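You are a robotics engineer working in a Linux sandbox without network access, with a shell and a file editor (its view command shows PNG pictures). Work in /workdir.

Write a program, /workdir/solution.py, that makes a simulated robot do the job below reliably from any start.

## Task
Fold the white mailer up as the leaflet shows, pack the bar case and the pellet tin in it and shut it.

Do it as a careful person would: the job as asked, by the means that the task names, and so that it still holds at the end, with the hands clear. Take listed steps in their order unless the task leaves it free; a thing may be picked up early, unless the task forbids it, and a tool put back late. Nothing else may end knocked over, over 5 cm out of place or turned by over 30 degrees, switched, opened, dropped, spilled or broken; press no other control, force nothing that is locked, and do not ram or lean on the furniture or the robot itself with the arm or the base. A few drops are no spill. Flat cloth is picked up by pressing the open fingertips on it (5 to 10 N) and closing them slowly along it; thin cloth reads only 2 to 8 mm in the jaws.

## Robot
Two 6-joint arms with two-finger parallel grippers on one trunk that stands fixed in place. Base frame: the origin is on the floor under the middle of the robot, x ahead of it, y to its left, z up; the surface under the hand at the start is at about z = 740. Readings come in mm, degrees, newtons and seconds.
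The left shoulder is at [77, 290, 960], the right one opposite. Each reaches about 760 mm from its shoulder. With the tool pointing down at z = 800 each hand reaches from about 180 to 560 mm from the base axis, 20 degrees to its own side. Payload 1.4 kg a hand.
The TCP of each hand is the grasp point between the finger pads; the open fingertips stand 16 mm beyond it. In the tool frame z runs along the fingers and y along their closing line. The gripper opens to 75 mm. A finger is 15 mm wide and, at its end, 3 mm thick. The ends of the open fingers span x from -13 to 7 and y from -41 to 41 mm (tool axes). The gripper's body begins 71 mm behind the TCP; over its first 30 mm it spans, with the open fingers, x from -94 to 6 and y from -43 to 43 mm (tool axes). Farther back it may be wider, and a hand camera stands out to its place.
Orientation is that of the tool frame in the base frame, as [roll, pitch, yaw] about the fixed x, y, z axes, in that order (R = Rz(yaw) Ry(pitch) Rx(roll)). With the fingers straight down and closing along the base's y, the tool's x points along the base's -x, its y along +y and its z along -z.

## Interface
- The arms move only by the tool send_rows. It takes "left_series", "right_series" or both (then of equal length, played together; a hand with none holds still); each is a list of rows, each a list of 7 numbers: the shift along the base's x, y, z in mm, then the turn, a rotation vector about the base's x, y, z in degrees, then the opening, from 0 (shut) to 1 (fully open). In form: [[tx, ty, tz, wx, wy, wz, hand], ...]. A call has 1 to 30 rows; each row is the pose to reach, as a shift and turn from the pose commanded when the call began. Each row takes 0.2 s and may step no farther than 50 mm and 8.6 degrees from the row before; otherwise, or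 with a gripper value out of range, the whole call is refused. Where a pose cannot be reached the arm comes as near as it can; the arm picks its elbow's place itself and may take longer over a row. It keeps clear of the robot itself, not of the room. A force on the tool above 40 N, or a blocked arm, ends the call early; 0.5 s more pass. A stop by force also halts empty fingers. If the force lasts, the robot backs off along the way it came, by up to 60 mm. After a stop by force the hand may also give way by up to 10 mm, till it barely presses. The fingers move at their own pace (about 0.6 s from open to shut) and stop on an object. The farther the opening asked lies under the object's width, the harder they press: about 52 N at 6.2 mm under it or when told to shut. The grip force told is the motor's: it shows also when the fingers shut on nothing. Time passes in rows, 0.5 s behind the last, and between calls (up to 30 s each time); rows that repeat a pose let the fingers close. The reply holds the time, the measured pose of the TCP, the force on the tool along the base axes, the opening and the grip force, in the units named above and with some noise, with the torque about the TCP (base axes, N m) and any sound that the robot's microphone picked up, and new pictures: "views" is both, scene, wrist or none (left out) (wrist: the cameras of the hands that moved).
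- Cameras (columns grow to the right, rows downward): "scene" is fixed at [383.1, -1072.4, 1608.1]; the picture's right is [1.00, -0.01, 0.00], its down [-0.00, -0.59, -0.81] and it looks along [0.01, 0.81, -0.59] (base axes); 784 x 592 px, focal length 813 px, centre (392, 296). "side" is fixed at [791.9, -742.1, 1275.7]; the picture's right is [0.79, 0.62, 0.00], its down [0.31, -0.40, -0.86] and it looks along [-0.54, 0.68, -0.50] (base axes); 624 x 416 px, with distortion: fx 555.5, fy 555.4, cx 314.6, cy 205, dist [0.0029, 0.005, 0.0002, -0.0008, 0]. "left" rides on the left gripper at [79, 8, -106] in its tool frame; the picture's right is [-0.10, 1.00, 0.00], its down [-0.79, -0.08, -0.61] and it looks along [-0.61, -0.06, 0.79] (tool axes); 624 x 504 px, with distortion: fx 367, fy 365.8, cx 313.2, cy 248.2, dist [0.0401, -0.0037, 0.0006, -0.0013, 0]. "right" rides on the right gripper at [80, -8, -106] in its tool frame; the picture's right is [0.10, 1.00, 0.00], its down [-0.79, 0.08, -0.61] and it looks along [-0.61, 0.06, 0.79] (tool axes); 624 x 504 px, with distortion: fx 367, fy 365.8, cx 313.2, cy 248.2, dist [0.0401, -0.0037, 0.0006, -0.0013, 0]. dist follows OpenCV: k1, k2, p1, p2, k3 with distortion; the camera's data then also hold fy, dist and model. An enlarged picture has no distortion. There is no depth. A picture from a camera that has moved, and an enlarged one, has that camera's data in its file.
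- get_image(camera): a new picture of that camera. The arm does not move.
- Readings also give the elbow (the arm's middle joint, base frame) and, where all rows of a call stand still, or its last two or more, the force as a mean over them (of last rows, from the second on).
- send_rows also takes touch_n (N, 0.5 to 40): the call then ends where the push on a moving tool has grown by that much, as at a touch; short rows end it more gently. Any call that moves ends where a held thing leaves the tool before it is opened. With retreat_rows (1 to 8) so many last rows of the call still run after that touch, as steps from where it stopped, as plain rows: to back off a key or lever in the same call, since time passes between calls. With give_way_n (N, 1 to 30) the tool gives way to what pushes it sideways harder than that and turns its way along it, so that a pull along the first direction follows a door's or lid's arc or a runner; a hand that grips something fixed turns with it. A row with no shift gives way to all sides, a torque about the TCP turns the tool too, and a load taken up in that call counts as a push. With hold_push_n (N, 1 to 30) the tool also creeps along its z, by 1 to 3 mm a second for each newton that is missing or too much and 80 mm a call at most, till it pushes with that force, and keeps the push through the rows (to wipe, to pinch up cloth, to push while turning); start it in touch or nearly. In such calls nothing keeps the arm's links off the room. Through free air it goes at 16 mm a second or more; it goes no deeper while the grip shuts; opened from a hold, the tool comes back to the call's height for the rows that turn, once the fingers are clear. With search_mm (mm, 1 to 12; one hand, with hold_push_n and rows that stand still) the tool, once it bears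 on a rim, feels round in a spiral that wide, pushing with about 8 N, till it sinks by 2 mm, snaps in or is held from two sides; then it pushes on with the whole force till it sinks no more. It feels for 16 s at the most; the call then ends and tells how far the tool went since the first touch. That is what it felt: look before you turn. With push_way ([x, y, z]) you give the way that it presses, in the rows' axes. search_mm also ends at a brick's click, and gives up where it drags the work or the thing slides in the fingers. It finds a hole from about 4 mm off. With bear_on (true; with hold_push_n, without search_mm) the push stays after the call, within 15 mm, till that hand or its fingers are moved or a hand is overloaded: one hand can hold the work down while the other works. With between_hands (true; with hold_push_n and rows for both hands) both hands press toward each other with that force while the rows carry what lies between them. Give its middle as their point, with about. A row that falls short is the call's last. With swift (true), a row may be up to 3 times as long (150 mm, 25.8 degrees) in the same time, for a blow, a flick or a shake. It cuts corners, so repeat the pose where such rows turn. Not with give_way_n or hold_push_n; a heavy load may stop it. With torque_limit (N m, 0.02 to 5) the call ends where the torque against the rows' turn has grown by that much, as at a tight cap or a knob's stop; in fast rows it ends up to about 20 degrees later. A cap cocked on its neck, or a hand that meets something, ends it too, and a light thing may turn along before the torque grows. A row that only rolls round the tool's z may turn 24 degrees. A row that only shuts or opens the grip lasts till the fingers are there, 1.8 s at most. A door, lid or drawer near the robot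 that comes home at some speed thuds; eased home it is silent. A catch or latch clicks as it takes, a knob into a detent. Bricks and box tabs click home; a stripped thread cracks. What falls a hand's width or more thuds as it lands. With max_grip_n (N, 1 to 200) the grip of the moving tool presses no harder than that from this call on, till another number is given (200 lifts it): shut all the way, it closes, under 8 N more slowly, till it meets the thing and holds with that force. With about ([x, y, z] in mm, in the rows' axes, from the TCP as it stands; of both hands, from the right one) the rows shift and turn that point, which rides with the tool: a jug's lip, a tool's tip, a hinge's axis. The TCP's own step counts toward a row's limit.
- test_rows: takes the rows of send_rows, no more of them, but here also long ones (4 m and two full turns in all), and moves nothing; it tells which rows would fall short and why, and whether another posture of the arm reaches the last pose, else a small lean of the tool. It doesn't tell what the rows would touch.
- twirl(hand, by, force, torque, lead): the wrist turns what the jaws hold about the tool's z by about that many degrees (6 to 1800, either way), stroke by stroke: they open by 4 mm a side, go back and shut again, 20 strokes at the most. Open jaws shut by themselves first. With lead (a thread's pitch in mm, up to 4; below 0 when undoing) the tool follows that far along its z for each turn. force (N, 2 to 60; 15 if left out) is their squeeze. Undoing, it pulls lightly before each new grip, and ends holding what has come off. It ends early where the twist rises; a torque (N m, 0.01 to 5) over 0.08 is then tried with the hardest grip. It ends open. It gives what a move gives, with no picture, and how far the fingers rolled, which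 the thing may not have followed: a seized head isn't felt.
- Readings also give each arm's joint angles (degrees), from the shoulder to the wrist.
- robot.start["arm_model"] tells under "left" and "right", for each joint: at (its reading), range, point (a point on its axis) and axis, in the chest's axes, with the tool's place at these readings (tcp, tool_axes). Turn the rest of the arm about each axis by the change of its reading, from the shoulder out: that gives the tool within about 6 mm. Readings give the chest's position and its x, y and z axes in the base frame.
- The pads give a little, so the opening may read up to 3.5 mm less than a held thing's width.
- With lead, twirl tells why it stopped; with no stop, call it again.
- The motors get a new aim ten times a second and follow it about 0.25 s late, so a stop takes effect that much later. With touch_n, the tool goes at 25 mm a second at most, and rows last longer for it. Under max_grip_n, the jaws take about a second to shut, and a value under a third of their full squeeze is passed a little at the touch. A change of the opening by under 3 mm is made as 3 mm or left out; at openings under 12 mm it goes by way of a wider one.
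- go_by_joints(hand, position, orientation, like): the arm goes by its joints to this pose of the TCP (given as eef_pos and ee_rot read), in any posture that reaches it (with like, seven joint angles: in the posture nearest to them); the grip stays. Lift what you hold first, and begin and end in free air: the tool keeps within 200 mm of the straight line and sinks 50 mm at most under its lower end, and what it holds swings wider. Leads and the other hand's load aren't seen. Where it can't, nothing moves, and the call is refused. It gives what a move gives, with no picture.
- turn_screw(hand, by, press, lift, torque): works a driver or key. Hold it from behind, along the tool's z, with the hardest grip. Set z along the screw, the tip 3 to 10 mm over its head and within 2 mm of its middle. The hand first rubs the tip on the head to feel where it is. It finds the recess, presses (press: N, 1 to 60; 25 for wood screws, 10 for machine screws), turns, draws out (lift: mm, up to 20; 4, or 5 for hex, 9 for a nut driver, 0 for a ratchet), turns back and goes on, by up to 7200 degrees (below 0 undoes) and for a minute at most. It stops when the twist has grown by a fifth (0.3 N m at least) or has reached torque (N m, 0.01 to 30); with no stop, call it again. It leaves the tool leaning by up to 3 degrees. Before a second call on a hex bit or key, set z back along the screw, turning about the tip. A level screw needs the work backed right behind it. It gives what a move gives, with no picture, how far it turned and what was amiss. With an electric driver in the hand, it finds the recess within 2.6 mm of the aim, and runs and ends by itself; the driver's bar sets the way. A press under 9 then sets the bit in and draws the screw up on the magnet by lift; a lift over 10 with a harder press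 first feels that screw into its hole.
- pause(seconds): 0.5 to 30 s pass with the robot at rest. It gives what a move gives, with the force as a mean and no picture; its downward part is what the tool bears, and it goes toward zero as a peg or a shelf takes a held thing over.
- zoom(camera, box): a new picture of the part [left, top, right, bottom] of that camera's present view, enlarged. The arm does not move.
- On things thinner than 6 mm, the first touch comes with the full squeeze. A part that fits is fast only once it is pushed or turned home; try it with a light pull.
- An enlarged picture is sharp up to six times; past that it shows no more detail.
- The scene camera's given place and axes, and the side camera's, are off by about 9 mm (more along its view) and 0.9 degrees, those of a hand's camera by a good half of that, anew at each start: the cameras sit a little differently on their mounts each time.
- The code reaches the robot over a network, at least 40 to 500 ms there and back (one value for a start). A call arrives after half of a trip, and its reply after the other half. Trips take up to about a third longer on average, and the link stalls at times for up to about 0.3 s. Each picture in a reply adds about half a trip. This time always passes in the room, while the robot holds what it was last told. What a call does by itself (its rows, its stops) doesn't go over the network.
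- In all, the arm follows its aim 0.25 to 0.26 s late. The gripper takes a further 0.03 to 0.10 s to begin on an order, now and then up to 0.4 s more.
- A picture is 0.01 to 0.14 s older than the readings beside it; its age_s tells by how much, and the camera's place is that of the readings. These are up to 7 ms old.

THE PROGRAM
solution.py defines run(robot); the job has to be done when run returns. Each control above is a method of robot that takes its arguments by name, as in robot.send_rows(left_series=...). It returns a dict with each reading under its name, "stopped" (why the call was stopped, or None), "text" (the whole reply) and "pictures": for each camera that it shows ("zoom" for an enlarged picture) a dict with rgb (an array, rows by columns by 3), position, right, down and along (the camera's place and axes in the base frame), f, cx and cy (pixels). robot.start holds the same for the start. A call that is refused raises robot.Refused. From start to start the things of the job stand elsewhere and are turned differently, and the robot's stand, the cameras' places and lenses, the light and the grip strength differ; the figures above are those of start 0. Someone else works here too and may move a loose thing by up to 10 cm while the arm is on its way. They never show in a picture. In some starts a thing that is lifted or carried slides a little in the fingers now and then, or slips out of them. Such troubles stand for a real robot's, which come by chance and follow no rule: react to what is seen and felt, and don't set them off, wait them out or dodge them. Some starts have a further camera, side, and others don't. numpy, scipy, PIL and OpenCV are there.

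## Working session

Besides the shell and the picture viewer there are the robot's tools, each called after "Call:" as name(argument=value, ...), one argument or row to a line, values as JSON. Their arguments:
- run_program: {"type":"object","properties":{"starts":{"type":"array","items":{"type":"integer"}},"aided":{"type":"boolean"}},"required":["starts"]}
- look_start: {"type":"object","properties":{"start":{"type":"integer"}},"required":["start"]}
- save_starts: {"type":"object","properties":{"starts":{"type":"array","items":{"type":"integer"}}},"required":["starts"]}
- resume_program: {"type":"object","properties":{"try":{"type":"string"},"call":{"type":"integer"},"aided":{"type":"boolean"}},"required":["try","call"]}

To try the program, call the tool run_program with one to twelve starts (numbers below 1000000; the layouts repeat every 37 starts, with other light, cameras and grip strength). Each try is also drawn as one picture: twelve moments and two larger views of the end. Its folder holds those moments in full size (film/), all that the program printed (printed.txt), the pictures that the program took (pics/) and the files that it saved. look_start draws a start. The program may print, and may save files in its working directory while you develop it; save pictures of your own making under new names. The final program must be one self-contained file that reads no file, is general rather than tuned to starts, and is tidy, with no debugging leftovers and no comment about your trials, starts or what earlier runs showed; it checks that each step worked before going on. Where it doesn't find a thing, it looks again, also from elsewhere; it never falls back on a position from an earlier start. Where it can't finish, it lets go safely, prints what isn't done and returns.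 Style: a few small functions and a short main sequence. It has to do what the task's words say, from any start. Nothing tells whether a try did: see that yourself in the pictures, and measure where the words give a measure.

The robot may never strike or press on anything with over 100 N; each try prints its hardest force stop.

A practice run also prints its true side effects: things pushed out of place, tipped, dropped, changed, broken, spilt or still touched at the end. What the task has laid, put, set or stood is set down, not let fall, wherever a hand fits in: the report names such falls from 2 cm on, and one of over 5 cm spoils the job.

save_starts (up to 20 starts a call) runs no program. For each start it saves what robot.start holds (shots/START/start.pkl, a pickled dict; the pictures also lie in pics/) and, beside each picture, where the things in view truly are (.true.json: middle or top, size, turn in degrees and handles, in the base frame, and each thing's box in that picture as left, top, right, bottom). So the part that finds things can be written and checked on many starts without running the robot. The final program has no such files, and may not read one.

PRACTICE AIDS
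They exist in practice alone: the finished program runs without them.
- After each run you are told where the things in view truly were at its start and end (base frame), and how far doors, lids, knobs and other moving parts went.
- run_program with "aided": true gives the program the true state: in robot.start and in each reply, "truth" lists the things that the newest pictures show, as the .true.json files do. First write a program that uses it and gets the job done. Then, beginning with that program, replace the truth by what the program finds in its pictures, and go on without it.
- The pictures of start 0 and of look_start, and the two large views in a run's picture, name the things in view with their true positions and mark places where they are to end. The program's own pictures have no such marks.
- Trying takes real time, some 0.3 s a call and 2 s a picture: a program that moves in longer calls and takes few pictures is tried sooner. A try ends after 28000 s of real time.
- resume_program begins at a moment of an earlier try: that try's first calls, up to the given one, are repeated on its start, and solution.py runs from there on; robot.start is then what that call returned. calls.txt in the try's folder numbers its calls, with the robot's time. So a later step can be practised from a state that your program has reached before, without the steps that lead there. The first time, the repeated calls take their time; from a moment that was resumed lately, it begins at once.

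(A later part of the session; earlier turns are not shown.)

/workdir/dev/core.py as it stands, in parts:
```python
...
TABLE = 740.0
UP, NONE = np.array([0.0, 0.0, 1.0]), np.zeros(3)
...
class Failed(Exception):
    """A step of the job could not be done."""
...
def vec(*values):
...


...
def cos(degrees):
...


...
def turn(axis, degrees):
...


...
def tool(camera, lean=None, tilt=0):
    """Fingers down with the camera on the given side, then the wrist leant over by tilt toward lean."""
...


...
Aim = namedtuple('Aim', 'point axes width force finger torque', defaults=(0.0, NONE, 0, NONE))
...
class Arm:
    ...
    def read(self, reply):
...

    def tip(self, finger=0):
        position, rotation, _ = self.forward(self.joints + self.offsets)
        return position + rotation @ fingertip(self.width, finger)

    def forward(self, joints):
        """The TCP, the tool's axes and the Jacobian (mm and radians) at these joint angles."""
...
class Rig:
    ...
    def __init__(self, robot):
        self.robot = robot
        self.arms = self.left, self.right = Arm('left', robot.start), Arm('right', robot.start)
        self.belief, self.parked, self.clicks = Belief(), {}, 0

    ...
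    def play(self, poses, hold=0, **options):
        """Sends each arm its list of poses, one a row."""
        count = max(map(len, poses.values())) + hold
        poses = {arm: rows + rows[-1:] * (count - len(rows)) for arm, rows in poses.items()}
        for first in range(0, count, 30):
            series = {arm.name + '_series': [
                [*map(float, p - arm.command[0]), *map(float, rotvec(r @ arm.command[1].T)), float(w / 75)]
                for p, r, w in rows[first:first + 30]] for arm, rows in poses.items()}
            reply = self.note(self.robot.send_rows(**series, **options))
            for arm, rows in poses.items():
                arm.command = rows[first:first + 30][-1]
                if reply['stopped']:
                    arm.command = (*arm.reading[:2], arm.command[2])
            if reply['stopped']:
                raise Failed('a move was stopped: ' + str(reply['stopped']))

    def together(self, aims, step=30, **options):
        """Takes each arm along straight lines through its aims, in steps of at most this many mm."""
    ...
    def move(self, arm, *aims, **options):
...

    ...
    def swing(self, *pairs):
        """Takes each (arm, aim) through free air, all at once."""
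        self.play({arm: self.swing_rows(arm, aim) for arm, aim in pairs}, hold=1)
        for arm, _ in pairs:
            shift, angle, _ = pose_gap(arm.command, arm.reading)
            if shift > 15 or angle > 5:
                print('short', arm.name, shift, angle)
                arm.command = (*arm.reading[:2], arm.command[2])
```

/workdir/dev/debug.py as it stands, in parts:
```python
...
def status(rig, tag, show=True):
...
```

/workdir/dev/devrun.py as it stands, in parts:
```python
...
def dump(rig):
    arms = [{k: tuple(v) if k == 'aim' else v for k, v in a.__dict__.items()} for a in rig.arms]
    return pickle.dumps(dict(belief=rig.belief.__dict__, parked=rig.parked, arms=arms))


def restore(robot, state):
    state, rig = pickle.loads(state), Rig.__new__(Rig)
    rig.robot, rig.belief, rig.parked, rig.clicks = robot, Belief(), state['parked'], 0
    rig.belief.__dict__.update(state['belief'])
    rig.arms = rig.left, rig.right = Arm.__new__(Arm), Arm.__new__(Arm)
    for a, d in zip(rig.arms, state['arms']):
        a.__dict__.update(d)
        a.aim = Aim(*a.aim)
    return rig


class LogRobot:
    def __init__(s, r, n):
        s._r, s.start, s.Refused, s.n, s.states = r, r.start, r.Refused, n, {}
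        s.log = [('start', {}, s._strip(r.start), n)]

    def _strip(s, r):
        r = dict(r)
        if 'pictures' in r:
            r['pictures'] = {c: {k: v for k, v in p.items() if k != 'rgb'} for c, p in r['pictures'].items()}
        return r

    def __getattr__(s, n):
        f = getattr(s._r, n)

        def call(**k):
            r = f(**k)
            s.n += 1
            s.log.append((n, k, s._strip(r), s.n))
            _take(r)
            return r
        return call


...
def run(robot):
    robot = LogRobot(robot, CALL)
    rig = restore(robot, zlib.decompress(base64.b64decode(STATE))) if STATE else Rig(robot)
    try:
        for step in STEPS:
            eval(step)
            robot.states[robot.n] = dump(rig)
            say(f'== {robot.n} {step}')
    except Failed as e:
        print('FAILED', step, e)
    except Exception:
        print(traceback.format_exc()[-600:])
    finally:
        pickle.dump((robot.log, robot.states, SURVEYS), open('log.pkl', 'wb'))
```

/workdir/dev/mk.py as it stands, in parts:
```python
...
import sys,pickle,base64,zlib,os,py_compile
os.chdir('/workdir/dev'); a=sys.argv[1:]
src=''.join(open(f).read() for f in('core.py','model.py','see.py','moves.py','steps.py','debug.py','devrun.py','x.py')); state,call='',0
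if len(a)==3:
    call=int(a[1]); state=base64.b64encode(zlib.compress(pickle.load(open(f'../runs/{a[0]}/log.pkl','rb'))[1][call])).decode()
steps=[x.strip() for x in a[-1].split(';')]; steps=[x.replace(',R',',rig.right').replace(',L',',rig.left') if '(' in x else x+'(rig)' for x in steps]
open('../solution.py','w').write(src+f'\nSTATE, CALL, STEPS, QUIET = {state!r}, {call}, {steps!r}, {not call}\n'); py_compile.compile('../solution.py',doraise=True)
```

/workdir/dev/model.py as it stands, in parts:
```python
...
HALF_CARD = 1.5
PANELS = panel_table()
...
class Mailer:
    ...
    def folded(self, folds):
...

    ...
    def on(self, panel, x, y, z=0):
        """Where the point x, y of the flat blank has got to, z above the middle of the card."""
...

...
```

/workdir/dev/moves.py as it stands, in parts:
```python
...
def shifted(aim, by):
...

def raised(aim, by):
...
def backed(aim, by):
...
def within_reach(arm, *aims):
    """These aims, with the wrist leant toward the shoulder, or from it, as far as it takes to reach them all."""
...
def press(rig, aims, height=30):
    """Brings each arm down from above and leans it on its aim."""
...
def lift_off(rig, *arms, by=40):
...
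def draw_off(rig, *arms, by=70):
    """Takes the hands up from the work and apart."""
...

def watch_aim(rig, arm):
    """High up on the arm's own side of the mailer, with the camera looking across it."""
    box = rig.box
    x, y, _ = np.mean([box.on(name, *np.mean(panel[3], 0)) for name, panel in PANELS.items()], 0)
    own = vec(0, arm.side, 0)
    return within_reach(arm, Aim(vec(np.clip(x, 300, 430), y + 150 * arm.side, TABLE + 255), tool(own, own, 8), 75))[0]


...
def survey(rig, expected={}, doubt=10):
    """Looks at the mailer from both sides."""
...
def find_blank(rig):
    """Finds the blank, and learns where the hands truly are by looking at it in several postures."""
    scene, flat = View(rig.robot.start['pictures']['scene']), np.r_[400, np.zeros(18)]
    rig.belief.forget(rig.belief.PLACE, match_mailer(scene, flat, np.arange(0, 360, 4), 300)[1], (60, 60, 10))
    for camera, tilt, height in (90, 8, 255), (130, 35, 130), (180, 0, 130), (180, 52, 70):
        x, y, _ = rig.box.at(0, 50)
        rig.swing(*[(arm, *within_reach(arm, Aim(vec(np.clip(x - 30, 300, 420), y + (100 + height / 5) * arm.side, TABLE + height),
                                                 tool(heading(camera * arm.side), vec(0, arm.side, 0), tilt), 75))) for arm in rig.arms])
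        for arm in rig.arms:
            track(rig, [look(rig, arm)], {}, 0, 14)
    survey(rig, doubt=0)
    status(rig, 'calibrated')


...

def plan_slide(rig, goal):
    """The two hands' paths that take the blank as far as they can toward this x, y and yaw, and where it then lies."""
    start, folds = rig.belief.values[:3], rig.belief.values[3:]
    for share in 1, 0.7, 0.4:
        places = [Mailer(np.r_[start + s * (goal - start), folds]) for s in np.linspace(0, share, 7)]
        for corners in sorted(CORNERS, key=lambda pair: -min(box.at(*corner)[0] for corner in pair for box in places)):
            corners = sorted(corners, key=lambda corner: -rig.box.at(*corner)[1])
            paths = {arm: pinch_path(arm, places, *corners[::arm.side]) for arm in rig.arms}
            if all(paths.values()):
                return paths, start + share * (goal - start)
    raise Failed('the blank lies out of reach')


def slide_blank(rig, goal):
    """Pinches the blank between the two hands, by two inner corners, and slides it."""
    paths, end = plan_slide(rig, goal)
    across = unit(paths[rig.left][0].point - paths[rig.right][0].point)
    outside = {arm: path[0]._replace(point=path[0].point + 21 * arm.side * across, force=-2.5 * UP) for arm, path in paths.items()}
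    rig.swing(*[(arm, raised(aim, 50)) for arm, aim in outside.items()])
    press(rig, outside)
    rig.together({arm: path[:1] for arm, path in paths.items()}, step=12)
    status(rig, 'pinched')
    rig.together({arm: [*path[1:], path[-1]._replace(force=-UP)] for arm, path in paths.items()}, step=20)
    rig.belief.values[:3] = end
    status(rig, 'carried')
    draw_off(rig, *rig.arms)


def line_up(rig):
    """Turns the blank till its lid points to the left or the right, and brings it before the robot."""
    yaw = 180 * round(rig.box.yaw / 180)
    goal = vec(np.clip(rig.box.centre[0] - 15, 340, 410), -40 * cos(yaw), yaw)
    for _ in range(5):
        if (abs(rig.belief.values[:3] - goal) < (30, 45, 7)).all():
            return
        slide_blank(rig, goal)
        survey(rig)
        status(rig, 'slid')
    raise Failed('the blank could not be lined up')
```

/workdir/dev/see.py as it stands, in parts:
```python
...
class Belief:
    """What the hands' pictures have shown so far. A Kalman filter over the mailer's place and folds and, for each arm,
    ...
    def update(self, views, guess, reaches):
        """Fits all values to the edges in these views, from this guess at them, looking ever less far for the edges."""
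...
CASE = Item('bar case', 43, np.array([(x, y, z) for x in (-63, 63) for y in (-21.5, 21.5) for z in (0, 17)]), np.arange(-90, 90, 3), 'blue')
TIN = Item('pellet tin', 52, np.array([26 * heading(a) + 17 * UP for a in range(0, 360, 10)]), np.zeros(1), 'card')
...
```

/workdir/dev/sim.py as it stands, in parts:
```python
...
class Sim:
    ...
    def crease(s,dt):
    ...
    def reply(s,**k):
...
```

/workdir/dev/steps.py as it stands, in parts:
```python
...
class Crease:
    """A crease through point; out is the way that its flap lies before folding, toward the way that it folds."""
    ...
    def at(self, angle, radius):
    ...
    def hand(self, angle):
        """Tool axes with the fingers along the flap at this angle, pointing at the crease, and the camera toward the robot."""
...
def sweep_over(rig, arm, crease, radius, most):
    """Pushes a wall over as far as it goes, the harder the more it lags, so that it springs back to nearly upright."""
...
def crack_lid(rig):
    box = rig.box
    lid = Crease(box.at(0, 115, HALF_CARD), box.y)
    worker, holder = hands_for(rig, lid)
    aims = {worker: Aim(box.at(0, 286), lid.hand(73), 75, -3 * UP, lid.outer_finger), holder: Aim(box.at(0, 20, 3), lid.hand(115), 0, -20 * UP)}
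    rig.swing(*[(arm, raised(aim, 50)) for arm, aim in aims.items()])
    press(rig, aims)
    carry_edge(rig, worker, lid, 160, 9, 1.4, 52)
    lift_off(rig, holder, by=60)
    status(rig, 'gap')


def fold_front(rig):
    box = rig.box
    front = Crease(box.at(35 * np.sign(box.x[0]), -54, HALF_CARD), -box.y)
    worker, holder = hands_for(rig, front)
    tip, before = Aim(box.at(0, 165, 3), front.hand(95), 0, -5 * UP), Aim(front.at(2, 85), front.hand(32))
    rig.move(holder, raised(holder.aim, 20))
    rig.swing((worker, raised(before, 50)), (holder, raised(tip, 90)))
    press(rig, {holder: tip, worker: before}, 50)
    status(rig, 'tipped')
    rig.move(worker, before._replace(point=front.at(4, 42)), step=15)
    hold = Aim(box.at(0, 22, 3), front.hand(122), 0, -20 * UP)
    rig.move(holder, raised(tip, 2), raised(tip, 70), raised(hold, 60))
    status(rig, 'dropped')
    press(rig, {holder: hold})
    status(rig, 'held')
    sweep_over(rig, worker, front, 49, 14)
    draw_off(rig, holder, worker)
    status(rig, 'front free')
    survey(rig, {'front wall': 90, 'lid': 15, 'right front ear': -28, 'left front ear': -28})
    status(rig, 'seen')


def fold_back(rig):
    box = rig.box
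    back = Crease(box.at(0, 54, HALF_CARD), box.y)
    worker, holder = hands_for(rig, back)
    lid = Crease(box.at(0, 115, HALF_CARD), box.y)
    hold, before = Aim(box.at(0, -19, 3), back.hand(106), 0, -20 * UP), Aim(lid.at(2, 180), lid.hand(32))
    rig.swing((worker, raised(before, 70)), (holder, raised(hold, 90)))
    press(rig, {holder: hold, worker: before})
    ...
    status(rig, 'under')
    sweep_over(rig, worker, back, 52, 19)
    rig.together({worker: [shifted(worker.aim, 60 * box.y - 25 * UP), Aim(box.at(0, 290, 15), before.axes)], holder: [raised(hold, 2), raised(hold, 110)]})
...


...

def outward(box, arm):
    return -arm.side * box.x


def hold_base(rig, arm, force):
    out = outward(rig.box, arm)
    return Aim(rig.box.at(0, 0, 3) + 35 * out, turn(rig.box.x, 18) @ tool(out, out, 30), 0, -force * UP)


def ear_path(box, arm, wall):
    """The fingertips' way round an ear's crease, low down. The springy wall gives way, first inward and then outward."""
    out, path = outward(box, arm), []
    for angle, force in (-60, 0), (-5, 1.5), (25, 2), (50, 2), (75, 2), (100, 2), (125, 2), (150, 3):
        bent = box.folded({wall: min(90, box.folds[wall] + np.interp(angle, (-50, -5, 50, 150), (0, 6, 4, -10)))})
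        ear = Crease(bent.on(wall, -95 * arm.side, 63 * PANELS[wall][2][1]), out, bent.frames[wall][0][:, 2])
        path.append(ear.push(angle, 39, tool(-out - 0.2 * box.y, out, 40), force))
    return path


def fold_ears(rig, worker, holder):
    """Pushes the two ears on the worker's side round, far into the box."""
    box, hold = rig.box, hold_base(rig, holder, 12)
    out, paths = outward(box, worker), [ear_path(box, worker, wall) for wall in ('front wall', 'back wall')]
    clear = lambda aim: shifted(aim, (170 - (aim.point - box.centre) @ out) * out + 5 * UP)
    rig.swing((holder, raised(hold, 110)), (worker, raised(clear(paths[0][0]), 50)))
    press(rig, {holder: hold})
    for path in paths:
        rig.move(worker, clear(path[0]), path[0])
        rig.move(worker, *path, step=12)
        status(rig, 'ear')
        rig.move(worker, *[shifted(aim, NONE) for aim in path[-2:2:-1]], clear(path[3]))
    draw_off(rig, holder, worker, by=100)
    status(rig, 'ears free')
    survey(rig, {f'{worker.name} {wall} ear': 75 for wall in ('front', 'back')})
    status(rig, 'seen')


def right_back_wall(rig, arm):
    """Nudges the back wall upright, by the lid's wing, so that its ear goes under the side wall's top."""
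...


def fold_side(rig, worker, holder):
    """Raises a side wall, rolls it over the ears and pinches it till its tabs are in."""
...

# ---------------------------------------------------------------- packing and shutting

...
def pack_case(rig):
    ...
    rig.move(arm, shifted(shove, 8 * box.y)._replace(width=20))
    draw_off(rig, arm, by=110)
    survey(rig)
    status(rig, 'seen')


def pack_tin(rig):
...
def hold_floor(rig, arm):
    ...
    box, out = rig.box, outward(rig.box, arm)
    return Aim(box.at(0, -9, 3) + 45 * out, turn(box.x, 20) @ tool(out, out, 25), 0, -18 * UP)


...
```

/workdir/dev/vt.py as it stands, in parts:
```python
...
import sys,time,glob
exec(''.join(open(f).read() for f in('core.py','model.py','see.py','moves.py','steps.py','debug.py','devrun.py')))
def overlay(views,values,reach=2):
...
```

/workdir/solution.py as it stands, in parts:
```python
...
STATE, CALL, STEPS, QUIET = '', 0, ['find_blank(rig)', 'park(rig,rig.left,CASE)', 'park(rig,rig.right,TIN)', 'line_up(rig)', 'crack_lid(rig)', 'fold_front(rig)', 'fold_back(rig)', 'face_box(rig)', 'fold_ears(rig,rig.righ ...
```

```bash
cd /workdir/dev; export OMP_NUM_THREADS=1; cp -r /workdir/dev /workdir/dev_bak2; python3 - <<'E'
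import re
s=open('core.py').read()
s=s.replace('''            for arm, rows in poses.items():
                arm.command = rows[first:first + 30][-1]
                if reply['stopped']:
                    arm.command = (*arm.reading[:2], arm.command[2])
            if reply['stopped']:
                raise''','''            for arm, rows in poses.items():
                arm.command = rows[first:first + 30][-1]
            if reply['stopped']:
                for arm in self.arms:
                    arm.halt()
                raise''')
s=s.replace('''    def tip(self, finger=0):''','''    def halt(self):
        """Takes the pose that the hand has got to for its command and its aim."""
        self.command, self.wanted = (*self.reading[:2], self.command[2]), self.joints + self.offsets
        self.aim = Aim(self.tip(), self.forward(self.wanted)[1], self.command[2])

    def tip(self, finger=0):''')
s=s.replace('''                print('short', arm.name, shift, angle)
                arm.command = (*arm.reading[:2], arm.command[2])''','''                arm.halt()
                raise Failed(f'the {arm.name} arm fell short by {shift:.0f} mm and {angle:.0f} degrees')''')
open('core.py','w').write(s)

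s=open('moves.py').read()
s=s.replace('''def watch_aim(''','''def let_go(rig):
    """Opens the fingers a little and draws both hands back and up, from wherever they are."""
    for arm in rig.arms:
        arm.halt()
        aim = arm.aim._replace(width=min(75, arm.width + 20))
        height = max(0, TABLE + 130 - backed(aim, 45).point[2])
        try:
            rig.move(arm, aim, hold=1, max_grip_n=200)
            if height:
                rig.move(arm, *within_reach(arm, backed(aim, 45)), *within_reach(arm, raised(backed(aim, 45), height)), step=20)
        except Failed as trouble:
            print(f'While letting go, {trouble}.')


def watch_aim(''')
a=s.index('def line_up')
s=s[:a]+'''def blank_goal(box):
    """Before the robot, with the lid to the left or the right."""
    yaw = 180 * round(box.yaw / 180)
    return vec(np.clip(box.centre[0] - 15, 340, 410), -40 * cos(yaw), yaw)


def lined_up(rig):
    return (abs(rig.belief.values[:3] - blank_goal(rig.box)) < (30, 45, 7)).all()
'''
s=s.replace('''def slide_blank(rig, goal):''','''def line_up(rig):''').replace("plan_slide(rig, goal)\n    across","plan_slide(rig, blank_goal(rig.box))\n    across")
s=s.replace('''    survey(rig, doubt=0)
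    status(rig, 'calibrated')
''','''    survey(rig, doubt=0)
''')
open('moves.py','w').write(s)

s=open('steps.py').read()
s=re.sub(r"    survey\(rig.*\n    status\(rig, 'seen'\)\n","",s)
s=s.replace("sweep_over(rig, worker, back, 52, 19)","sweep_over(rig, worker, back, 52, 15)")
s=s.replace('''def fold_front(rig):
    box = rig.box
''','''def fold_front(rig):
    """Presses on the raised lid, so that the blank tips up and a finger gets under the front wall, and sweeps that over."""
    box = rig.box
    if box.folds['lid'] < 8:
        crack_lid(rig)
''').replace("    rig.move(holder, raised(holder.aim, 20))\n","").replace("    lift_off(rig, holder, by=60)\n    status(rig, 'gap')","    rig.together({holder: [raised(holder.aim, z) for z in (2, 60)], worker: [raised(worker.aim, z) for z in (10, 20)]})\n    status(rig, 'gap')")
s=s.replace("Aim(rig.box.at(0, 0, 3) + 35 * out, turn(rig.box.x, 18) @ tool(out, out, 30), 0, -force * UP)","Aim(rig.box.at(0, 3, 3) + 35 * out, turn(rig.box.x, 9) @ tool(out, out, 23), 0, -force * UP)")
s=s.replace("turn(box.x, 20) @ tool(out, out, 25), 0, -18 * UP)","turn(box.x, 12) @ tool(out, out, 22), 0, -13 * UP)")
a=s.index('def ear_path'); b=s.index('def right_back_wall')
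s=s[:a]+'''def ear_path(box, arm, wall):
    """The fingertips' way round an ear's crease. The springy wall gives way, first inward and then outward."""
    out, path, first = outward(box, arm), [], min(0, box.folds[f'{arm.name} {wall.split()[0]} ear'])
    for angle, radius, force in (first - 28, 72, 0), (first - 38, 39, 0), (first, 39, 1), *((a, 39, 2) for a in range(20, 140, 26)), (150, 39, 3):
        bent = box.folded({wall: min(90, box.folds[wall] + np.interp(angle, (-50, -5, 50, 150), (0, 6, 4, -10)))})
        ear = Crease(bent.on(wall, -95 * arm.side, 76 * PANELS[wall][2][1]), out, bent.frames[wall][0][:, 2])
        path.append(ear.push(angle, radius, tool(-out - 0.2 * box.y, out, 38), force))
    return path


def fold_ears(rig, worker, holder):
    """Pushes the two ears on the worker's side round, far into the box."""
    box, hold = rig.box, hold_base(rig, holder, 11)
    out, paths = outward(box, worker), [ear_path(box, worker, wall + ' wall') for wall in ('front', 'back') if box.folds[f'{worker.name} {wall} ear'] < 72]
    clear = lambda aim: shifted(aim, (170 - (aim.point - box.centre) @ out) * out + 3 * UP)
    rig.swing((holder, raised(hold, 110)), (worker, raised(clear(paths[0][0]), 50)))
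    press(rig, {holder: hold})
    for path in paths:
        rig.move(worker, clear(path[0]), *path[:2])
        rig.move(worker, *path[2:], step=12)
        status(rig, 'ear')
        rig.move(worker, *[shifted(aim, NONE) for aim in path[-2:3:-1]], clear(path[4]))
    draw_off(rig, holder, worker, by=100)


'''+s[b:]
a=s.index('def fold_side'); b=s.index('# ---------------------------------------------------------------- packing')
s=s[:a]+'''def hold_front(box, arm, angle):
    """A grip on the front wall that holds it at this angle."""
    out = outward(box, arm)
    return Aim(box.folded({'front wall': angle}).on('front wall', -40 * arm.side, -85), turn(box.x, 90 - angle) @ tool(out, out, 25), 0, -12 * UP)


def side_hand(crease, angle, back=20):
    """The hand at a side wall, leant toward the robot."""
    return turn((0, -1, 0), back) @ crease.hand(angle)


def raise_side(rig, worker, holder, foot):
    """Lifts the box by its front wall, to get a finger under the side wall, and pushes that upright."""
    hold, before = hold_front(rig.box, holder, 85), Aim(foot.at(2, 150), foot.hand(35))
    lift = lambda *angles: [foot.push(a, 105, side_hand(foot, 35 + a / 4, a / 5), 1.4, 0, -foot.outer_finger) for a in angles]
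    rig.swing((holder, raised(hold._replace(width=50), 80)), (worker, raised(before, 50)))
    rig.together({holder: [raised(hold._replace(width=50), z) for z in (20, 0)], worker: [raised(before, z) for z in (20, 0)]})
    rig.move(holder, raised(hold, 0), hold=4, max_grip_n=30)
    if not 1 < holder.width < 7:
        raise Failed('the front wall was missed')
    rig.move(holder, raised(hold, 28), step=10)
    rig.move(worker, before._replace(point=foot.at(2, 105)), step=20)
    rig.move(holder, raised(hold, 0), hold, step=10)
    status(rig, 'under')
    if rig.box.folds[holder.name + ' outer wall'] < 80:
        rig.move(worker, *lift(15, 30, 45, 20), before._replace(point=foot.at(8, 170)))
        right_back_wall(rig, worker)
        rig.swing((worker, raised(before, 20)))
        rig.move(worker, raised(before, 4), before._replace(point=foot.at(5, 105)))
        status(rig, 'under')
    rig.move(worker, *lift(15, 30, 50, 70, 88), step=20)
    status(rig, 'up')


def roll_side(rig, worker, holder, top):
    """Rolls the inner wall over the ears and down, between the front and back walls, with one of the open fingers."""
    inner = -top.outer_finger
    push = lambda *stages: [top.push(a, r, side_hand(top, h), f, w, inner) for a, r, f, h, w in stages]
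    rig.move(worker, *push((95, 32, 2, 60, 10), (110, 28, 4, 65, 20), (135, 26, 5, 75, 40), (160, 26, 5, 85, 65)), step=15)
    for angle in 85, 80, 75:
        rig.move(holder, hold_front(rig.box, holder, angle))
        rig.move(worker, *push((180, 28, 4.5, 90, 75), (195, 36, 3.5, 90, 75), (205, 40, 3.5, 90, 75)), step=10)
        status(rig, 'over')
        if worker.tip(inner)[2] < TABLE + 54:
            rig.move(worker, *push((225, 44, 3.5, 90, 66)), step=10)
            return
        rig.move(worker, *push((160, 28, 3, 90, 70)), step=15)
    raise Failed('the inner wall does not go down')


def latch_side(rig, arm, top):
    """Pinches the double wall and drags it down, till its tabs click into their slots."""
    pinch, clicks = Aim(top.point - 5 * top.out - 39 * UP, side_hand(top, 90), 0, -2 * UP), rig.clicks
    rig.move(arm, pinch._replace(width=45), pinch._replace(width=25), hold=1)
    for grip, drag in (14, 24), (8, 22), (20, 27):
        rig.move(arm, pinch, hold=5, max_grip_n=200)
        status(rig, 'pinched')
        rig.move(arm, pinch, hold=2, max_grip_n=grip)
        rig.move(arm, pinch._replace(force=-drag * UP), hold=2, step=20)
        status(rig, 'dragged')
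        rig.move(arm, raised(pinch, -8), raised(pinch, -8)._replace(width=22), hold=1)
        if rig.clicks > clicks:
            break
        rig.move(arm, raised(pinch, 0)._replace(width=22))
    rig.move(arm, raised(pinch, -8)._replace(width=45))
    status(rig, 'opened')


def fold_side(rig, worker, holder):
    """Raises a side wall, rolls it over the ears and pinches it till its tabs are in."""
    foot, top = (Crease(rig.box.at(-98.2 * worker.side, y, HALF_CARD + z), outward(rig.box, worker)) for y, z in ((-15, 0), (-5, 61)))
    raise_side(rig, worker, holder, foot)
    roll_side(rig, worker, holder, top)
    latch_side(rig, worker, top)
    draw_off(rig, worker, by=100)
    rig.move(holder, raised(holder.aim, 0), raised(holder.aim, 0)._replace(width=30), hold=1, max_grip_n=200)
    draw_off(rig, holder, by=100)


'''+s[b:]
s=s.replace('''    draw_off(rig, arm, by=110)


def pack_tin''','''    draw_off(rig, arm, by=110)
    rig.packed.add(CASE.name)


def pack_tin''').replace('''    draw_off(rig, arm, by=110)


def hand_beside''','''    draw_off(rig, arm, by=110)
    rig.packed.add(TIN.name)


def hand_beside''')
open('steps.py','w').write(s)
s=open('core.py').read()
s=s.replace("self.belief, self.parked, self.clicks = Belief(), {}, 0","self.belief, self.parked, self.packed, self.clicks = Belief(), {}, set(), 0")
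open('core.py','w').write(s)
s=open('devrun.py').read()
s=s.replace("parked=rig.parked, arms","parked=rig.parked, packed=rig.packed, arms").replace("    rig.belief.__dict__.update(state['belief'])","    rig.packed = state.get('packed', set())\n    rig.belief.__dict__.update(state['belief'])")
open('devrun.py','w').write(s)
open('job.py','w').write('''

# ---------------------------------------------------------------- the job

# Something to do, with what else it takes; the folds that it should leave; and the test of whether it is done.
Step = namedtuple('Step', 'name action arguments expected done')


def stand(angle, *creases):
    return lambda rig: all(rig.box.folds[crease] > angle for crease in creases)


def job(left, right):
    """The steps, in the leaflet's order."""
    sides, ears = ((right, left), (left, right)), lambda wall, angle: {f'{side} {wall} ear': angle for side in ('left', 'right')}
    steps = [Step(f'clear the {item.name} away', park, (arm, item), None, lambda rig, item=item: item.name in rig.parked) for arm, item in ((left, CASE), (right, TIN))]
    steps += [Step('line the blank up', line_up, (), {}, lined_up),
              Step('fold the front wall', fold_front, (), {'front wall': 88, 'lid': 15} | ears('front', -17), stand(76, 'front wall')),
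              Step('fold the back wall', fold_back, (), {'front wall': 82, 'back wall': 84, 'lid': -22} | ears('back', -16), stand(74, 'back wall')),
              Step('turn the box to the robot', face_box, (), {}, faced)]
    for hands in sides:
        pair = [f'{hands[0].name} {wall} ear' for wall in ('front', 'back')]
        steps.append(Step(f'fold the {hands[0].name} ears', fold_ears, hands, dict.fromkeys(pair, 85) | {'front wall': 79, 'back wall': 75}, stand(72, *pair)))
    for hands in sides:
        parts = [f'{hands[0].name} {part}' for part in ('outer wall', 'wall top', 'inner wall')]
        steps.append(Step(f'fold the {hands[0].name} side wall', fold_side, hands, dict.fromkeys([*parts, 'front wall', 'back wall'], 88), stand(78, parts[0])))
    steps += [Step(f'pack the {item.name}', pack, (), {}, lambda rig, item=item: item.name in rig.packed) for pack, item in ((pack_case, CASE), (pack_tin, TIN))]
    steps.append(Step('fold the tuck flap', fold_tuck, sides[0], {'tuck flap': 55, 'lid': -22}, stand(42, 'tuck flap')))
    for hands in sides:
        wing = hands[0].name + ' lid wing'
        steps.append(Step(f'fold the {wing}', fold_wing, hands, {wing: 95, 'lid': -20}, stand(86, wing)))
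    return steps + [Step('shut the lid', shut_lid, (right,), {'lid': 88, 'tuck flap': 90}, stand(75, 'lid'))]


def carry_out(rig, step):
    """Does a step and looks at the outcome, again and again till it is done."""
    for _ in range(TRIES):
        try:
            step.action(rig, *step.arguments)
        except Failed as trouble:
            print(f'Trying to {step.name}, {trouble}.')
            status(rig, 'trouble')
            let_go(rig)
        if step.expected is not None:
            survey(rig, step.expected)
            status(rig, 'seen')
        if step.done(rig):
            return
    raise Failed(f'it was not possible to {step.name}')


TRIES = 3
''')
s=open('steps.py').read()
s=s.replace('''def outward(''','''def faced(rig):
    return abs(rig.box.centre[:2] - (360, 0)).max() < 22 and rig.box.y[0] > cos(7)


def outward(''')
open('steps.py','w').write(s)
s=open('devrun.py').read()
s=s.replace('''        for step in STEPS:
            eval(step)
''','''        for step in STEPS:
            eval(step)
''').replace("class LogRobot:",'''def do(rig, index):
    step = job(*rig.arms)[index]
    if not step.done(rig):
        carry_out(rig, step)


class LogRobot:''')
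open('devrun.py','w').write(s)
for f in 'mk.py','rt.py','vt.py':
    s=open(f).read(); s=s.replace("'steps.py',","'steps.py','job.py',"); open(f,'w').write(s)
s=open('mk.py').read()
s=s.replace("steps=[x.strip() for x in a[-1].split(';')]; ","import re; a[-1]=re.sub(r'(\\d+)\\.\\.(\\d+)',lambda m:';'.join(f'do(rig,{i})' for i in range(int(m[1]),int(m[2])+1)),a[-1])\nsteps=[x.strip() for x in a[-1].split(';')]; ")
open('mk.py','w').write(s)
s=open('rt.py').read()
s=s.replace("a=sys.argv\n","a=sys.argv\nimport re; a[3]=re.sub(r'(\\d+)\\.\\.(\\d+)',lambda m:';'.join(f'do(rig,{i})' for i in range(int(m[1]),int(m[2])+1)),a[3])\n")
open('rt.py','w').write(s)
E
python3 rt.py '385,-38,2' F '3..9' | cut -c1-250
```

```text
pushed: box 385,-38,2 | at385,-38,2 | L -1,276,1 e -1,1,-0 F 2,-11,-5 | R -1,19,4 e -1,-1,1 F -1,1,-24
carried: lid50 TF4 | L -1,215,127 e -1,1,0 F 1,-8,-5
gap: lid19 TF-0 | L 1,227,163 e 1,1,0 F 1,1,2 | R 3,21,67 e 3,1,4 F 1,2,0
tipped: at385,-33,2 tilt16 lid16 | L -2,165,3 e -2,-0,0 F -1,1,-7 | R 35,-140,4 e -0,-1,-1 F 3,-1,-1
dropped: at385,-38,2 tilt5 lid19 | L 0,21,63 e 0,-1,-0 F -1,-0,-1 | R 35,-95,4 e -0,1,-0 F -4,2,1
held: tilt2 FW12 BW2 | L -2,21,5 e -2,-1,2 F -0,-1,-24 | R 34,-97,2 e -1,-1,-3 F -3,1,1
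swept 142 8.8: tilt0 FW144 BW0 RFE-10 LFE-9 | R 33,-18,30 e -2,-8,5 F 6,9,-11
held: FW146 RFE-12 LFE-12
front free: FW81 RFE-0 LFE-0 | L 4,85,93 e 2,3,0 F -4,1,0 | R 34,-144,132 e 1,-3,-0 F 5,-1,0
seen: box 384,-38,2 FW82 lid19 | | R -4,-106,257 e 0,1,2 F 1,1,2
lid up: BW9 lid60 | L -0,152,106 e -0,1,0 F -3,-3,0 | R -2,-19,3 e -2,0,-0 F -0,-1,-23
under: BW8 lid49 | L -0,117,8 e -0,5,-0 F 3,-6,-1 left rail x lid
swept 142 10.5: at385,-39,2 BW143 lid-46 RBE-8 LBE-8 | L 1,7,38 e 1,-1,11 F 4,-9,-13 left rail x lid right j5 x tuck flap right rail x lid
held: BW145 lid-49 RBE-10 LBE-10 right rail x lid
back free: at386,-42,2 BW77 lid-19 RBE-0 LBE-0 | R 4,-20,117 e 4,-1,4 F 1,1,1 left rail x lid right j5 x tuck flap right rail x lid
seen: box 386,-41,2 FW81 BW77 lid-22 | | R -7,-100,257 e 1,0,2 F 1,2,2
gripped: FW89 | L -1,-55,24 e -1,3,-5 F -2,2,-0 w3
carried: box 360,0,-90 FW81 BW77 lid-22 | at358,-0,-90 tilt3 FW87 BW75 | L 0,-57,30 e 0,2,0 F -1,-0,-2 w3
seen: box 357,-0,-90 FW79 BW78 lid-20 | tilt0 FW81 BW77
ear: FW64 RFE155 | L -36,2,5 e -1,-1,2 F 1,-1,-16 | R 64,-47,28 e 2,-5,-2 F -3,-5,-0
ear: at365,6,-85 FW81 BW102 lid-17 RFE83 RBE7 RLW1 | L -42,5,5 e -7,2,2 F 1,0,-16 | R 80,68,28 e 17,26,-2 F -9,2,-1 left j5 x tuck flap right finger 2 x right lid wing
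seen: box 351,1,-93 FW79 BW77 lid-20 RFE84 RBE6 | at351,1,-93 BW77 lid-19 RBE5 RLW-0 left j5 x tuck flap right finger 2 x right lid wing
ear: BW64 RBE155 | L -35,1,5 e -0,-2,2 F 0,-0,-16 | R 66,49,31 e 3,7,0 F -4,4,-3
seen: box 351,1,-93 FW79 BW78 lid-20 RFE84 RBE83 | BW77 RBE83
ear: FW65 LFE155 | L -64,-47,28 e -2,-5,-2 F 4,-5,-0 | R 36,1,4 e 1,-2,1 F -0,-0,-16
ear: FW81 BW65 LFE83 LBE155 | L -66,50,31 e -3,8,1 F 4,4,-3
seen: box 352,1,-93 FW79 BW78 lid-20 RFE84 RBE83 LFE85 LBE84 | BW78 LBE82
under: at351,3,-92 FW86 BW77 ROW6 RWT4 RIW3 | L -43,-59,30 e -3,-2,-2 F 1,-0,-14 w3 | R 205,-15,3 e 2,0,-2 F -3,-2,2
righted: at350,3,-92 tilt4 FW90 BW91 lid-9 ROW15 RWT-0 RIW-0 RLW3 | R 100,62,111 e 0,-2,1 F -3,-4,0
under: tilt0 FW86 BW78 lid-19 RLW-0 | R 202,-16,11 e -1,-1,0 F -2,-3,2
up: FW85 BW77 RFE89 RBE88 ROW84 RWT4 RIW3 | R 103,-16,107 e -2,-1,1 F -2,-2,1
over: BW79 ROW87 RWT68 RIW62 | R 65,-8,48 e 5,-3,-1 F 0,-1,-6
pinched: RBE90 ROW90 RWT64 RIW116 | R 93,-3,25 e 0,2,1 F -1,1,-4 w9
dragged: at350,2,-92 BW80 RWT61 RIW119 | R 94,-4,21 e 1,1,-2 F 0,-0,-24 w8
pinched: at350,1,-93 FW86 BW81 RWT59 RIW121 | R 94,-5,23 e 1,-0,-0 F 1,0,0 w9
dragged: FW85 BW82 RWT61 RIW119 | R 95,-5,21 e 1,0,-2 F 1,-0,-20 w9
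pinched: FW86 | R 95,-4,23 e 2,1,-0 F 0,0,0 w8
dragged: FW85 RWT62 RIW118
opened: ROW88 RWT55 RIW96 | R 86,-1,19 e -7,4,3 F 1,-1,-3 w45
seen: box 350,1,-93 FW79 BW78 lid-20 RFE84 RBE84 ROW48 RWT40 RIW61 LFE85 LBE84 | FW81 BW78 RFE83 RBE83 ROW48 RWT36 RIW66
under: at349,1,-92 FW86 BW77 | R 202,-16,5 e -1,-1,0 F -2,-3,2
righted: at348,1,-92 tilt4 FW89 BW92 lid-10 RFE86 RBE89 RLW2 | R 100,61,110 e 0,-2,0 F -3,-4,1
under: at349,1,-92 tilt0 FW85 BW78 lid-19 RFE83 RBE83 RLW-0 | R 202,-16,11 e -1,-1,0 F -2,-3,2
up: | R 100,-16,109 e -5,-1,3 F -0,-2,1
over: | R 80,-15,36 e 19,-10,-12 F -1,-2,-2
pinched: RFE85 ROW59 RWT33 RIW39 | R 115,-14,22 e 21,-9,-1 F -5,1,-7 w36 right finger 2 x right inner wall right rail x right inner wall
dragged: at348,1,-92 right finger 2 x right inner wall right rail x right inner wall
pinched: at349,2,-92 BW77 RFE90 RBE90 ROW90 RWT-1 RIW5 | R 96,-13,43 e 3,-8,20 F -3,4,-19 w6 right finger 2 x right inner wall right rail x right inner wall
dragged: RWT-0 right finger 2 x right inner wall right rail x right inner wall
pinched: | L -42,-59,28 e -2,-2,-4 F -1,0,-12 w3 | R 96,-11,43 e 3,-6,20 F -3,5,-19 w6 right finger 2 x right inner wall right rail x right inner wall
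dragged: RIW4 right finger 2 x right inner wall right rail x right inner wall
opened: BW78 RFE85 RBE84 ROW62 RWT28 RIW53 | R 106,-6,16 e 12,-1,1 F -1,-1,-4 w46 right finger 2 x right inner wall right rail x right inner wall
seen: box 349,2,-92 FW79 BW78 lid-21 RFE85 RBE84 ROW52 RWT34 RIW74 LFE85 LBE84 | at348,2,-92 FW81 RFE83 ROW52 RWT32 RIW58 right rail x right inner wall
under: at347,2,-92 FW86 BW77 | L -42,-59,30 e -2,-2,-2 F 1,-1,-14 w3 | R 202,-16,5 e -1,-1,0 F -2,-3,2
righted: tilt4 FW89 BW92 lid-10 RFE86 RBE89 RLW2 | R 100,62,110 e 0,-2,0 F -3,-4,0
under: tilt0 FW85 BW78 lid-19 RFE83 RBE83 RLW-0 | R 202,-16,11 e -1,-1,0 F -2,-3,2
up: | R 100,-17,109 e -5,-2,3 F -0,-2,0
over: ROW51 | R 80,-15,36 e 19,-10,-12 F -1,-2,-2
pinched: RFE85 ROW63 RWT31 RIW33 | R 113,-12,26 e 20,-7,3 F -5,1,-10 w33 right finger 2 x right inner wall right rail x right inner wall
dragged: RIW32 right finger 2 x right inner wall right rail x right inner wall
pinched: BW77 RFE90 RBE90 ROW90 RWT-0 RIW4 | R 96,-11,43 e 3,-6,20 F -3,4,-18 w6 right finger 2 x right inner wall right rail x right inner wall
dragged: | L -42,-59,28 e -2,-3,-4 F -0,0,-12 w3 right finger 2 x right inner wall right rail x right inner wall
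pinched: right finger 2 x right inner wall right rail x right inner wall
dragged: | R 96,-10,43 e 3,-5,20 F -4,5,-44 w6 right finger 2 x right inner wall right rail x right inner wall
opened: BW78 RFE85 RBE84 ROW63 RWT27 RIW53 | R 105,-5,17 e 12,0,1 F -1,-1,-5 w46 right finger 2 x right inner wall right rail x right inner wall
seen: box 348,3,-92 FW79 BW78 lid-20 RFE85 RBE84 ROW55 RWT28 RIW78 LFE85 LBE83 | FW81 RFE83 ROW55 RWT32 RIW58 right rail x right inner wall
FAILED it was not possible to fold the right side wall
```

```bash
cd /workdir/dev; export OMP_NUM_THREADS=1; python3 rt.py '385,-38,2' faced '3..5' >/dev/null; python3 rt.py faced x 's.__setattr__("every",0.5); fold_ears(rig,R,L); s.__setattr__("frames",s.frames[-26:-10])' '[((60,-260,160),(60,-100,30))]' | cut -c1-200
```

```text
ear: box 357,-0,-90 FW79 BW78 lid-20 | at358,-0,-90 FW65 BW77 lid-19 RFE155 | L -36,2,5 e -1,-1,2 F 1,-1,-16 | R 64,-46,28 e 2,-5,-2 F -3,-5,-0
ear: at364,6,-86 FW81 BW101 lid-17 RFE83 RBE7 RLW1 | L -42,5,5 e -7,2,2 F 1,0,-16 | R 80,68,28 e 17,26,-2 F -9,2,-1 left j5 x tuck flap right finger 2 x right lid wing
```

View /tmp/f.png

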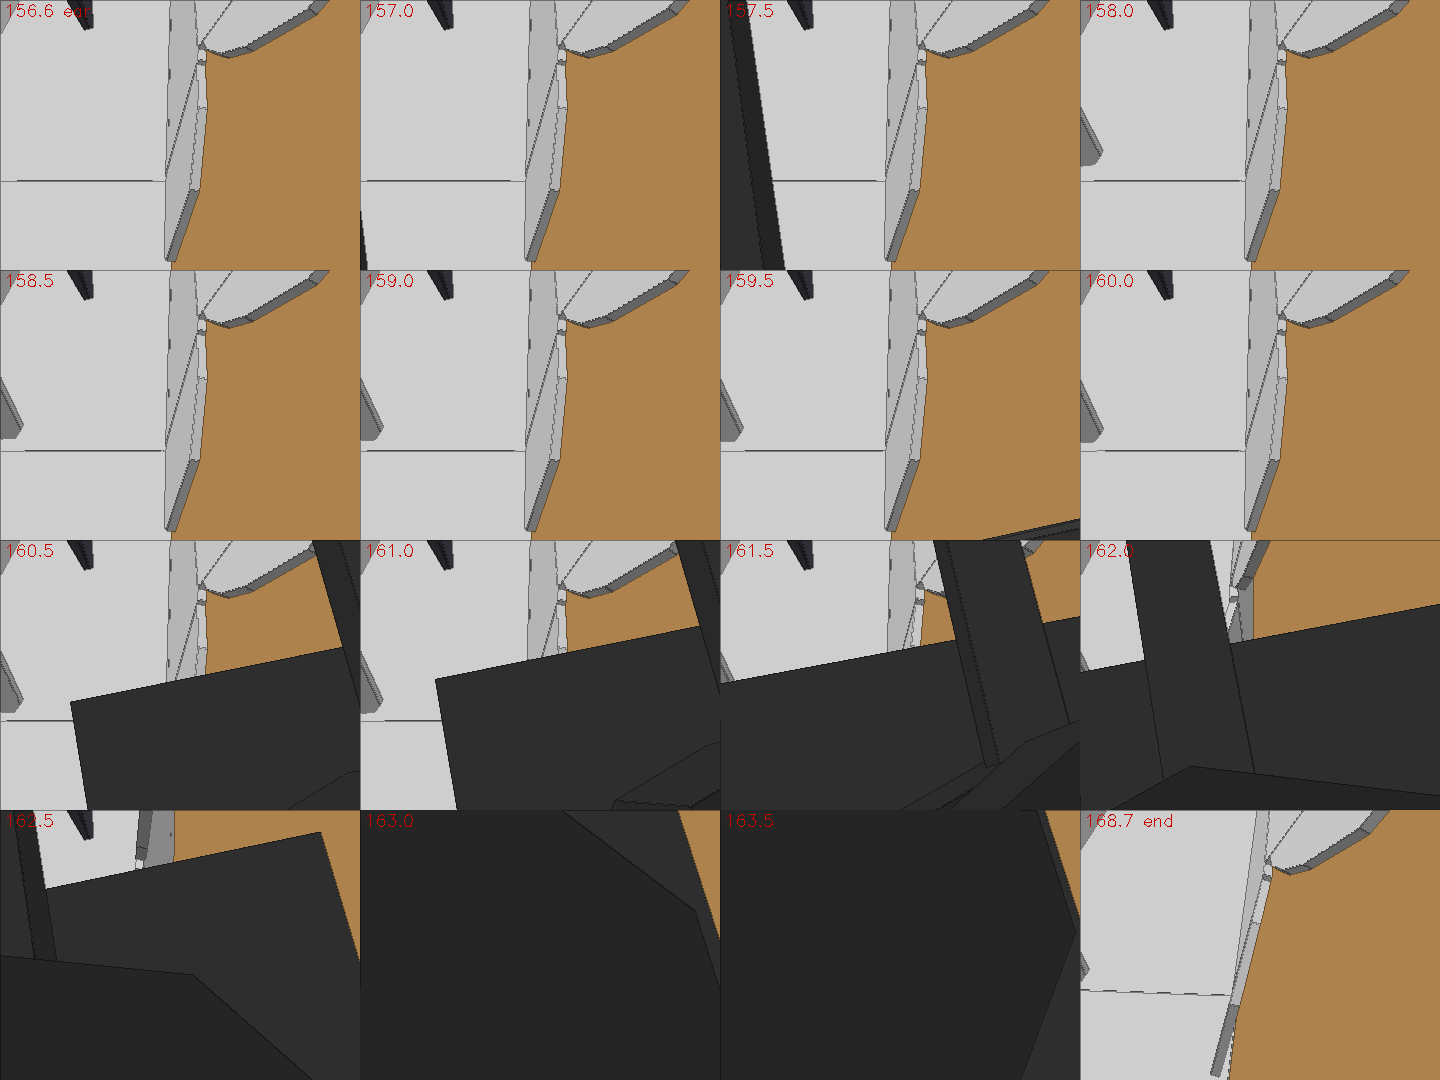

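```bash
cd /workdir/dev; export OMP_NUM_THREADS=1; python3 - <<'E'
s=open('steps.py').read()
s=s.replace("min(90, box.folds[wall] + np.interp(angle, (-50, -5, 50, 150), (0, 6, 4, -10)))","box.folds[wall] + np.interp(angle, (-50, 0, 50, 150), (0, 12, 10, -10))")
s=s.replace("76 * PANELS[wall][2][1]","68 * PANELS[wall][2][1]").replace("tool(-out - 0.2 * box.y, out, 38), force","tool(-out - 0.2 * box.y, out, 32), force")
a=s.index('def raise_side'); b=s.index('def roll_side')
s=s[:a]+'''def grip_front(rig, holder, worker, waiting):
    """One hand takes the box by its front wall, while the other goes to wait at this aim."""
    hold = hold_front(rig.box, holder, 85)
    rig.swing((holder, raised(hold._replace(width=50), 80)), (worker, raised(waiting, 50)))
    rig.together({holder: [raised(hold._replace(width=50), z) for z in (20, 0)], worker: [raised(waiting, z) for z in (20, 0)]})
    rig.move(holder, raised(hold, 0), hold=4, max_grip_n=30)
    if not 1 < holder.width < 7:
        raise Failed('the front wall was missed')
    return hold


def raise_side(rig, worker, holder, foot):
    """Lifts the box by its front wall, to get a finger under the side wall, and pushes that upright."""
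    before = Aim(foot.at(2, 150), foot.hand(35))
    lift = lambda *angles: [foot.push(a, 105, side_hand(foot, 35 + a / 4, a / 5), 1.4, 0, -foot.outer_finger) for a in angles]
    hold = grip_front(rig, holder, worker, before)
    rig.move(holder, raised(hold, 28), step=10)
    rig.move(worker, before._replace(point=foot.at(2, 105)), step=20)
    rig.move(holder, raised(hold, 0), hold, step=10)
    status(rig, 'under')
    if rig.box.folds[holder.name + ' outer wall'] < 80:
        rig.move(worker, *lift(15, 30, 45, 20), before._replace(point=foot.at(8, 170)))
        right_back_wall(rig, worker)
        rig.swing((worker, raised(before, 20)))
        rig.move(worker, raised(before, 4), before._replace(point=foot.at(5, 105)))
        status(rig, 'under')
    rig.move(worker, *lift(15, 30, 50, 70, 88), step=20)
    status(rig, 'up')


def straddle_side(rig, worker, holder, foot):
    """Takes a rolled side wall that has sprung back between the open fingers, and pushes it upright with the outer one."""
    start = rig.box.folds[worker.name + ' outer wall']
    push = lambda angle, radius, hand, force: foot.push(angle, radius, side_hand(foot, hand), force, 75, foot.outer_finger)
    rig.move(holder, grip_front(rig, holder, worker, raised(push(start - 15, 75, 45, 0), 50)))
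    if rig.box.folds[holder.name + ' outer wall'] < 80:
        right_back_wall(rig, worker)
        rig.swing((worker, raised(push(start - 15, 75, 45, 0), 50)))
    rig.move(worker, push(start - 20, 70, 45, 0), push(start - 15, 52, 45, 0), push(start, 48, 50, 2), step=15)
    status(rig, 'straddled')
    rig.move(worker, push(70, 48, 58, 3), push(88, 46, 68, 4), push(90, 34, 80, 4), push(90, 26, 88, 4), step=10)
    status(rig, 'up')


'''+s[b:]
s=s.replace('''    raise_side(rig, worker, holder, foot)
    roll_side(rig, worker, holder, top)
''','''    if worker.name in rig.rolled:
        straddle_side(rig, worker, holder, foot)
    else:
        raise_side(rig, worker, holder, foot)
        roll_side(rig, worker, holder, top)
        rig.rolled.add(worker.name)
''')
open('steps.py','w').write(s)
s=open('core.py').read()
s=s.replace("self.belief, self.parked, self.packed, self.clicks = Belief(), {}, set(), 0","self.belief, self.parked, self.rolled, self.packed, self.clicks = Belief(), {}, set(), set(), 0")
open('core.py','w').write(s)
s=open('devrun.py').read()
s=s.replace("packed=rig.packed,","packed=rig.packed, rolled=rig.rolled,").replace("rig.packed = state.get('packed', set())","rig.packed, rig.rolled = state.get('packed', set()), state.get('rolled', set())")
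open('devrun.py','w').write(s)
E
python3 rt.py faced ears '6..7' | grep -v ^seen | cut -c1-200;  python3 rt.py ears side1 'fold_side(rig,R,L); survey(rig,job(L,R)[8].expected)' >/dev/null; python3 rt.py side1 x 's.set_hinges(back_wall=88); fold_side(rig,R,L)' | cut -c1-200
```

```text
ear: box 357,-0,-90 FW79 BW78 lid-20 | at358,-0,-90 FW71 BW77 lid-19 RFE156 | L -36,2,5 e -1,-1,2 F 1,-1,-16 | R 66,-41,20 e 3,-3,-2 F -3,-5,-0
ear: FW81 BW67 RFE83 RBE155 | R 66,46,23 e 3,7,0 F -4,4,-2
ear: FW71 LFE156 | L -66,-42,20 e -3,-3,-2 F 3,-5,-0 | R 36,1,5 e 1,-2,2 F -0,-0,-16
ear: FW81 BW68 LFE83 LBE155 | L -66,46,23 e -3,7,0 F 4,4,-2
righted: box 356,1,-89 FW79 BW78 lid-21 RFE85 RBE84 ROW48 RWT41 RIW63 LFE84 LBE83 | at356,1,-89 tilt4 FW89 BW92 lid-10 RFE86 RBE89 ROW48 RWT36 RIW68 RLW2 LFE83 LBE83 | L -42,-58,30 e -2,-1,-3 F 0,-1,-
straddled: tilt0 FW85 BW86 lid-19 RFE84 RBE85 ROW59 RIW69 RLW-0 | R 126,-13,40 e -7,2,5 F -2,1,3
up: RFE90 RBE90 ROW90 RIW68 | R 100,-11,31 e -1,4,4 F -8,2,-2 ('hands', (8, 299.4, 'left finger1 2', 'right finger1 2'))
pinched: RFE88 RBE88 ROW76 RWT10 RIW110 | R 84,-12,27 e -9,-7,4 F 4,3,-5 w58 ('hands', (9, 300.2, 'left j5', 'right j5'))
dragged: BW87 ROW80 RWT6 RIW117 | R 80,-12,17 e -13,-7,-7 F 5,0,-19 w55
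pinched: at357,1,-89 FW86 | R 80,-12,18 e -13,-7,-5 F 4,2,4 w55
dragged: RWT5 RIW118 | R 81,-12,17 e -13,-7,-7 F 4,1,-15 w54
pinched: RIW117
dragged: at357,0,-89 ROW83 RWT7 RIW120 | R 78,-12,10 e -15,-7,-14 F 6,-2,-15 w51
opened: at358,-14,-90 tilt3 ROW85 RWT33 RIW104 LOW3 | L -28,-56,32 e 12,0,-0 F -2,0,-10 w3 | R 92,-13,12 e -1,-8,-3 F 3,1,-1 w47
```

```bash
cd /workdir/dev; export OMP_NUM_THREADS=1; python3 - <<'E'
s=open('steps.py').read()
a=s.index('def straddle_side'); b=s.index('def roll_side')
s=s[:a]+'''def straddle_side(rig, worker, holder, foot):
    """Pushes a rolled side wall that has sprung back upright with one finger, and its inner wall down with the other."""
    start = rig.box.folds[worker.name + ' outer wall']
    push = lambda angle, radius, hand, width, force: foot.push(angle, radius, side_hand(foot, hand), force, width, foot.outer_finger)
    waiting = raised(push(start - 20, 75, 40, 75, 0), 50)
    rig.move(holder, grip_front(rig, holder, worker, waiting))
    if rig.box.folds[holder.name + ' outer wall'] < 80:
        right_back_wall(rig, worker)
        rig.swing((worker, waiting))
    rig.move(worker, push(start - 20, 70, 40, 75, 0), push(start - 15, 52, 40, 75, 0), push(start, 48, 40, 75, 2), step=15)
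    status(rig, 'straddled')
    rig.move(worker, push(70, 48, 48, 70, 3), push(88, 48, 58, 58, 4), push(90, 44, 72, 48, 3), push(90, 34, 82, 44, 2), push(90, 26, 90, 42, 0), step=10)
    status(rig, 'up')


'''+s[b:]
open('steps.py','w').write(s)
E
python3 rt.py side1 x 's.set_hinges(back_wall=88); fold_side(rig,R,L)' | tail -n +2| cut -c1-200
```

```text
straddled: tilt0 FW85 BW86 lid-19 RFE84 RBE84 ROW56 RLW-0 | R 128,-15,40 e -5,-0,4 F -2,-1,2
up: RFE89 RBE89 ROW87 RWT51 RIW92 | R 104,-13,29 e 3,2,1 F -4,2,-1 w42 ('hands', (19, 299.8, 'left j5', 'right j5'))
pinched: ROW90 RWT62 RIW117 | R 95,-9,19 e 2,-4,-4 F 1,-0,-2 w9 ('hands', (19, 300.0, 'left j5', 'right j5'))
dragged: RWT63
pinched: RWT62 RIW118 | R 95,-5,24 e 2,0,0 F -1,0,-0 w9
dragged: RWT63 RIW117
pinched: RWT62 | R 95,-3,24 e 2,2,1 F -1,-0,-0 w9
dragged: RWT64 RIW116
opened: ROW88 RWT55 RIW98 | R 88,-1,18 e -5,4,3 F 1,-1,-3 w45
```

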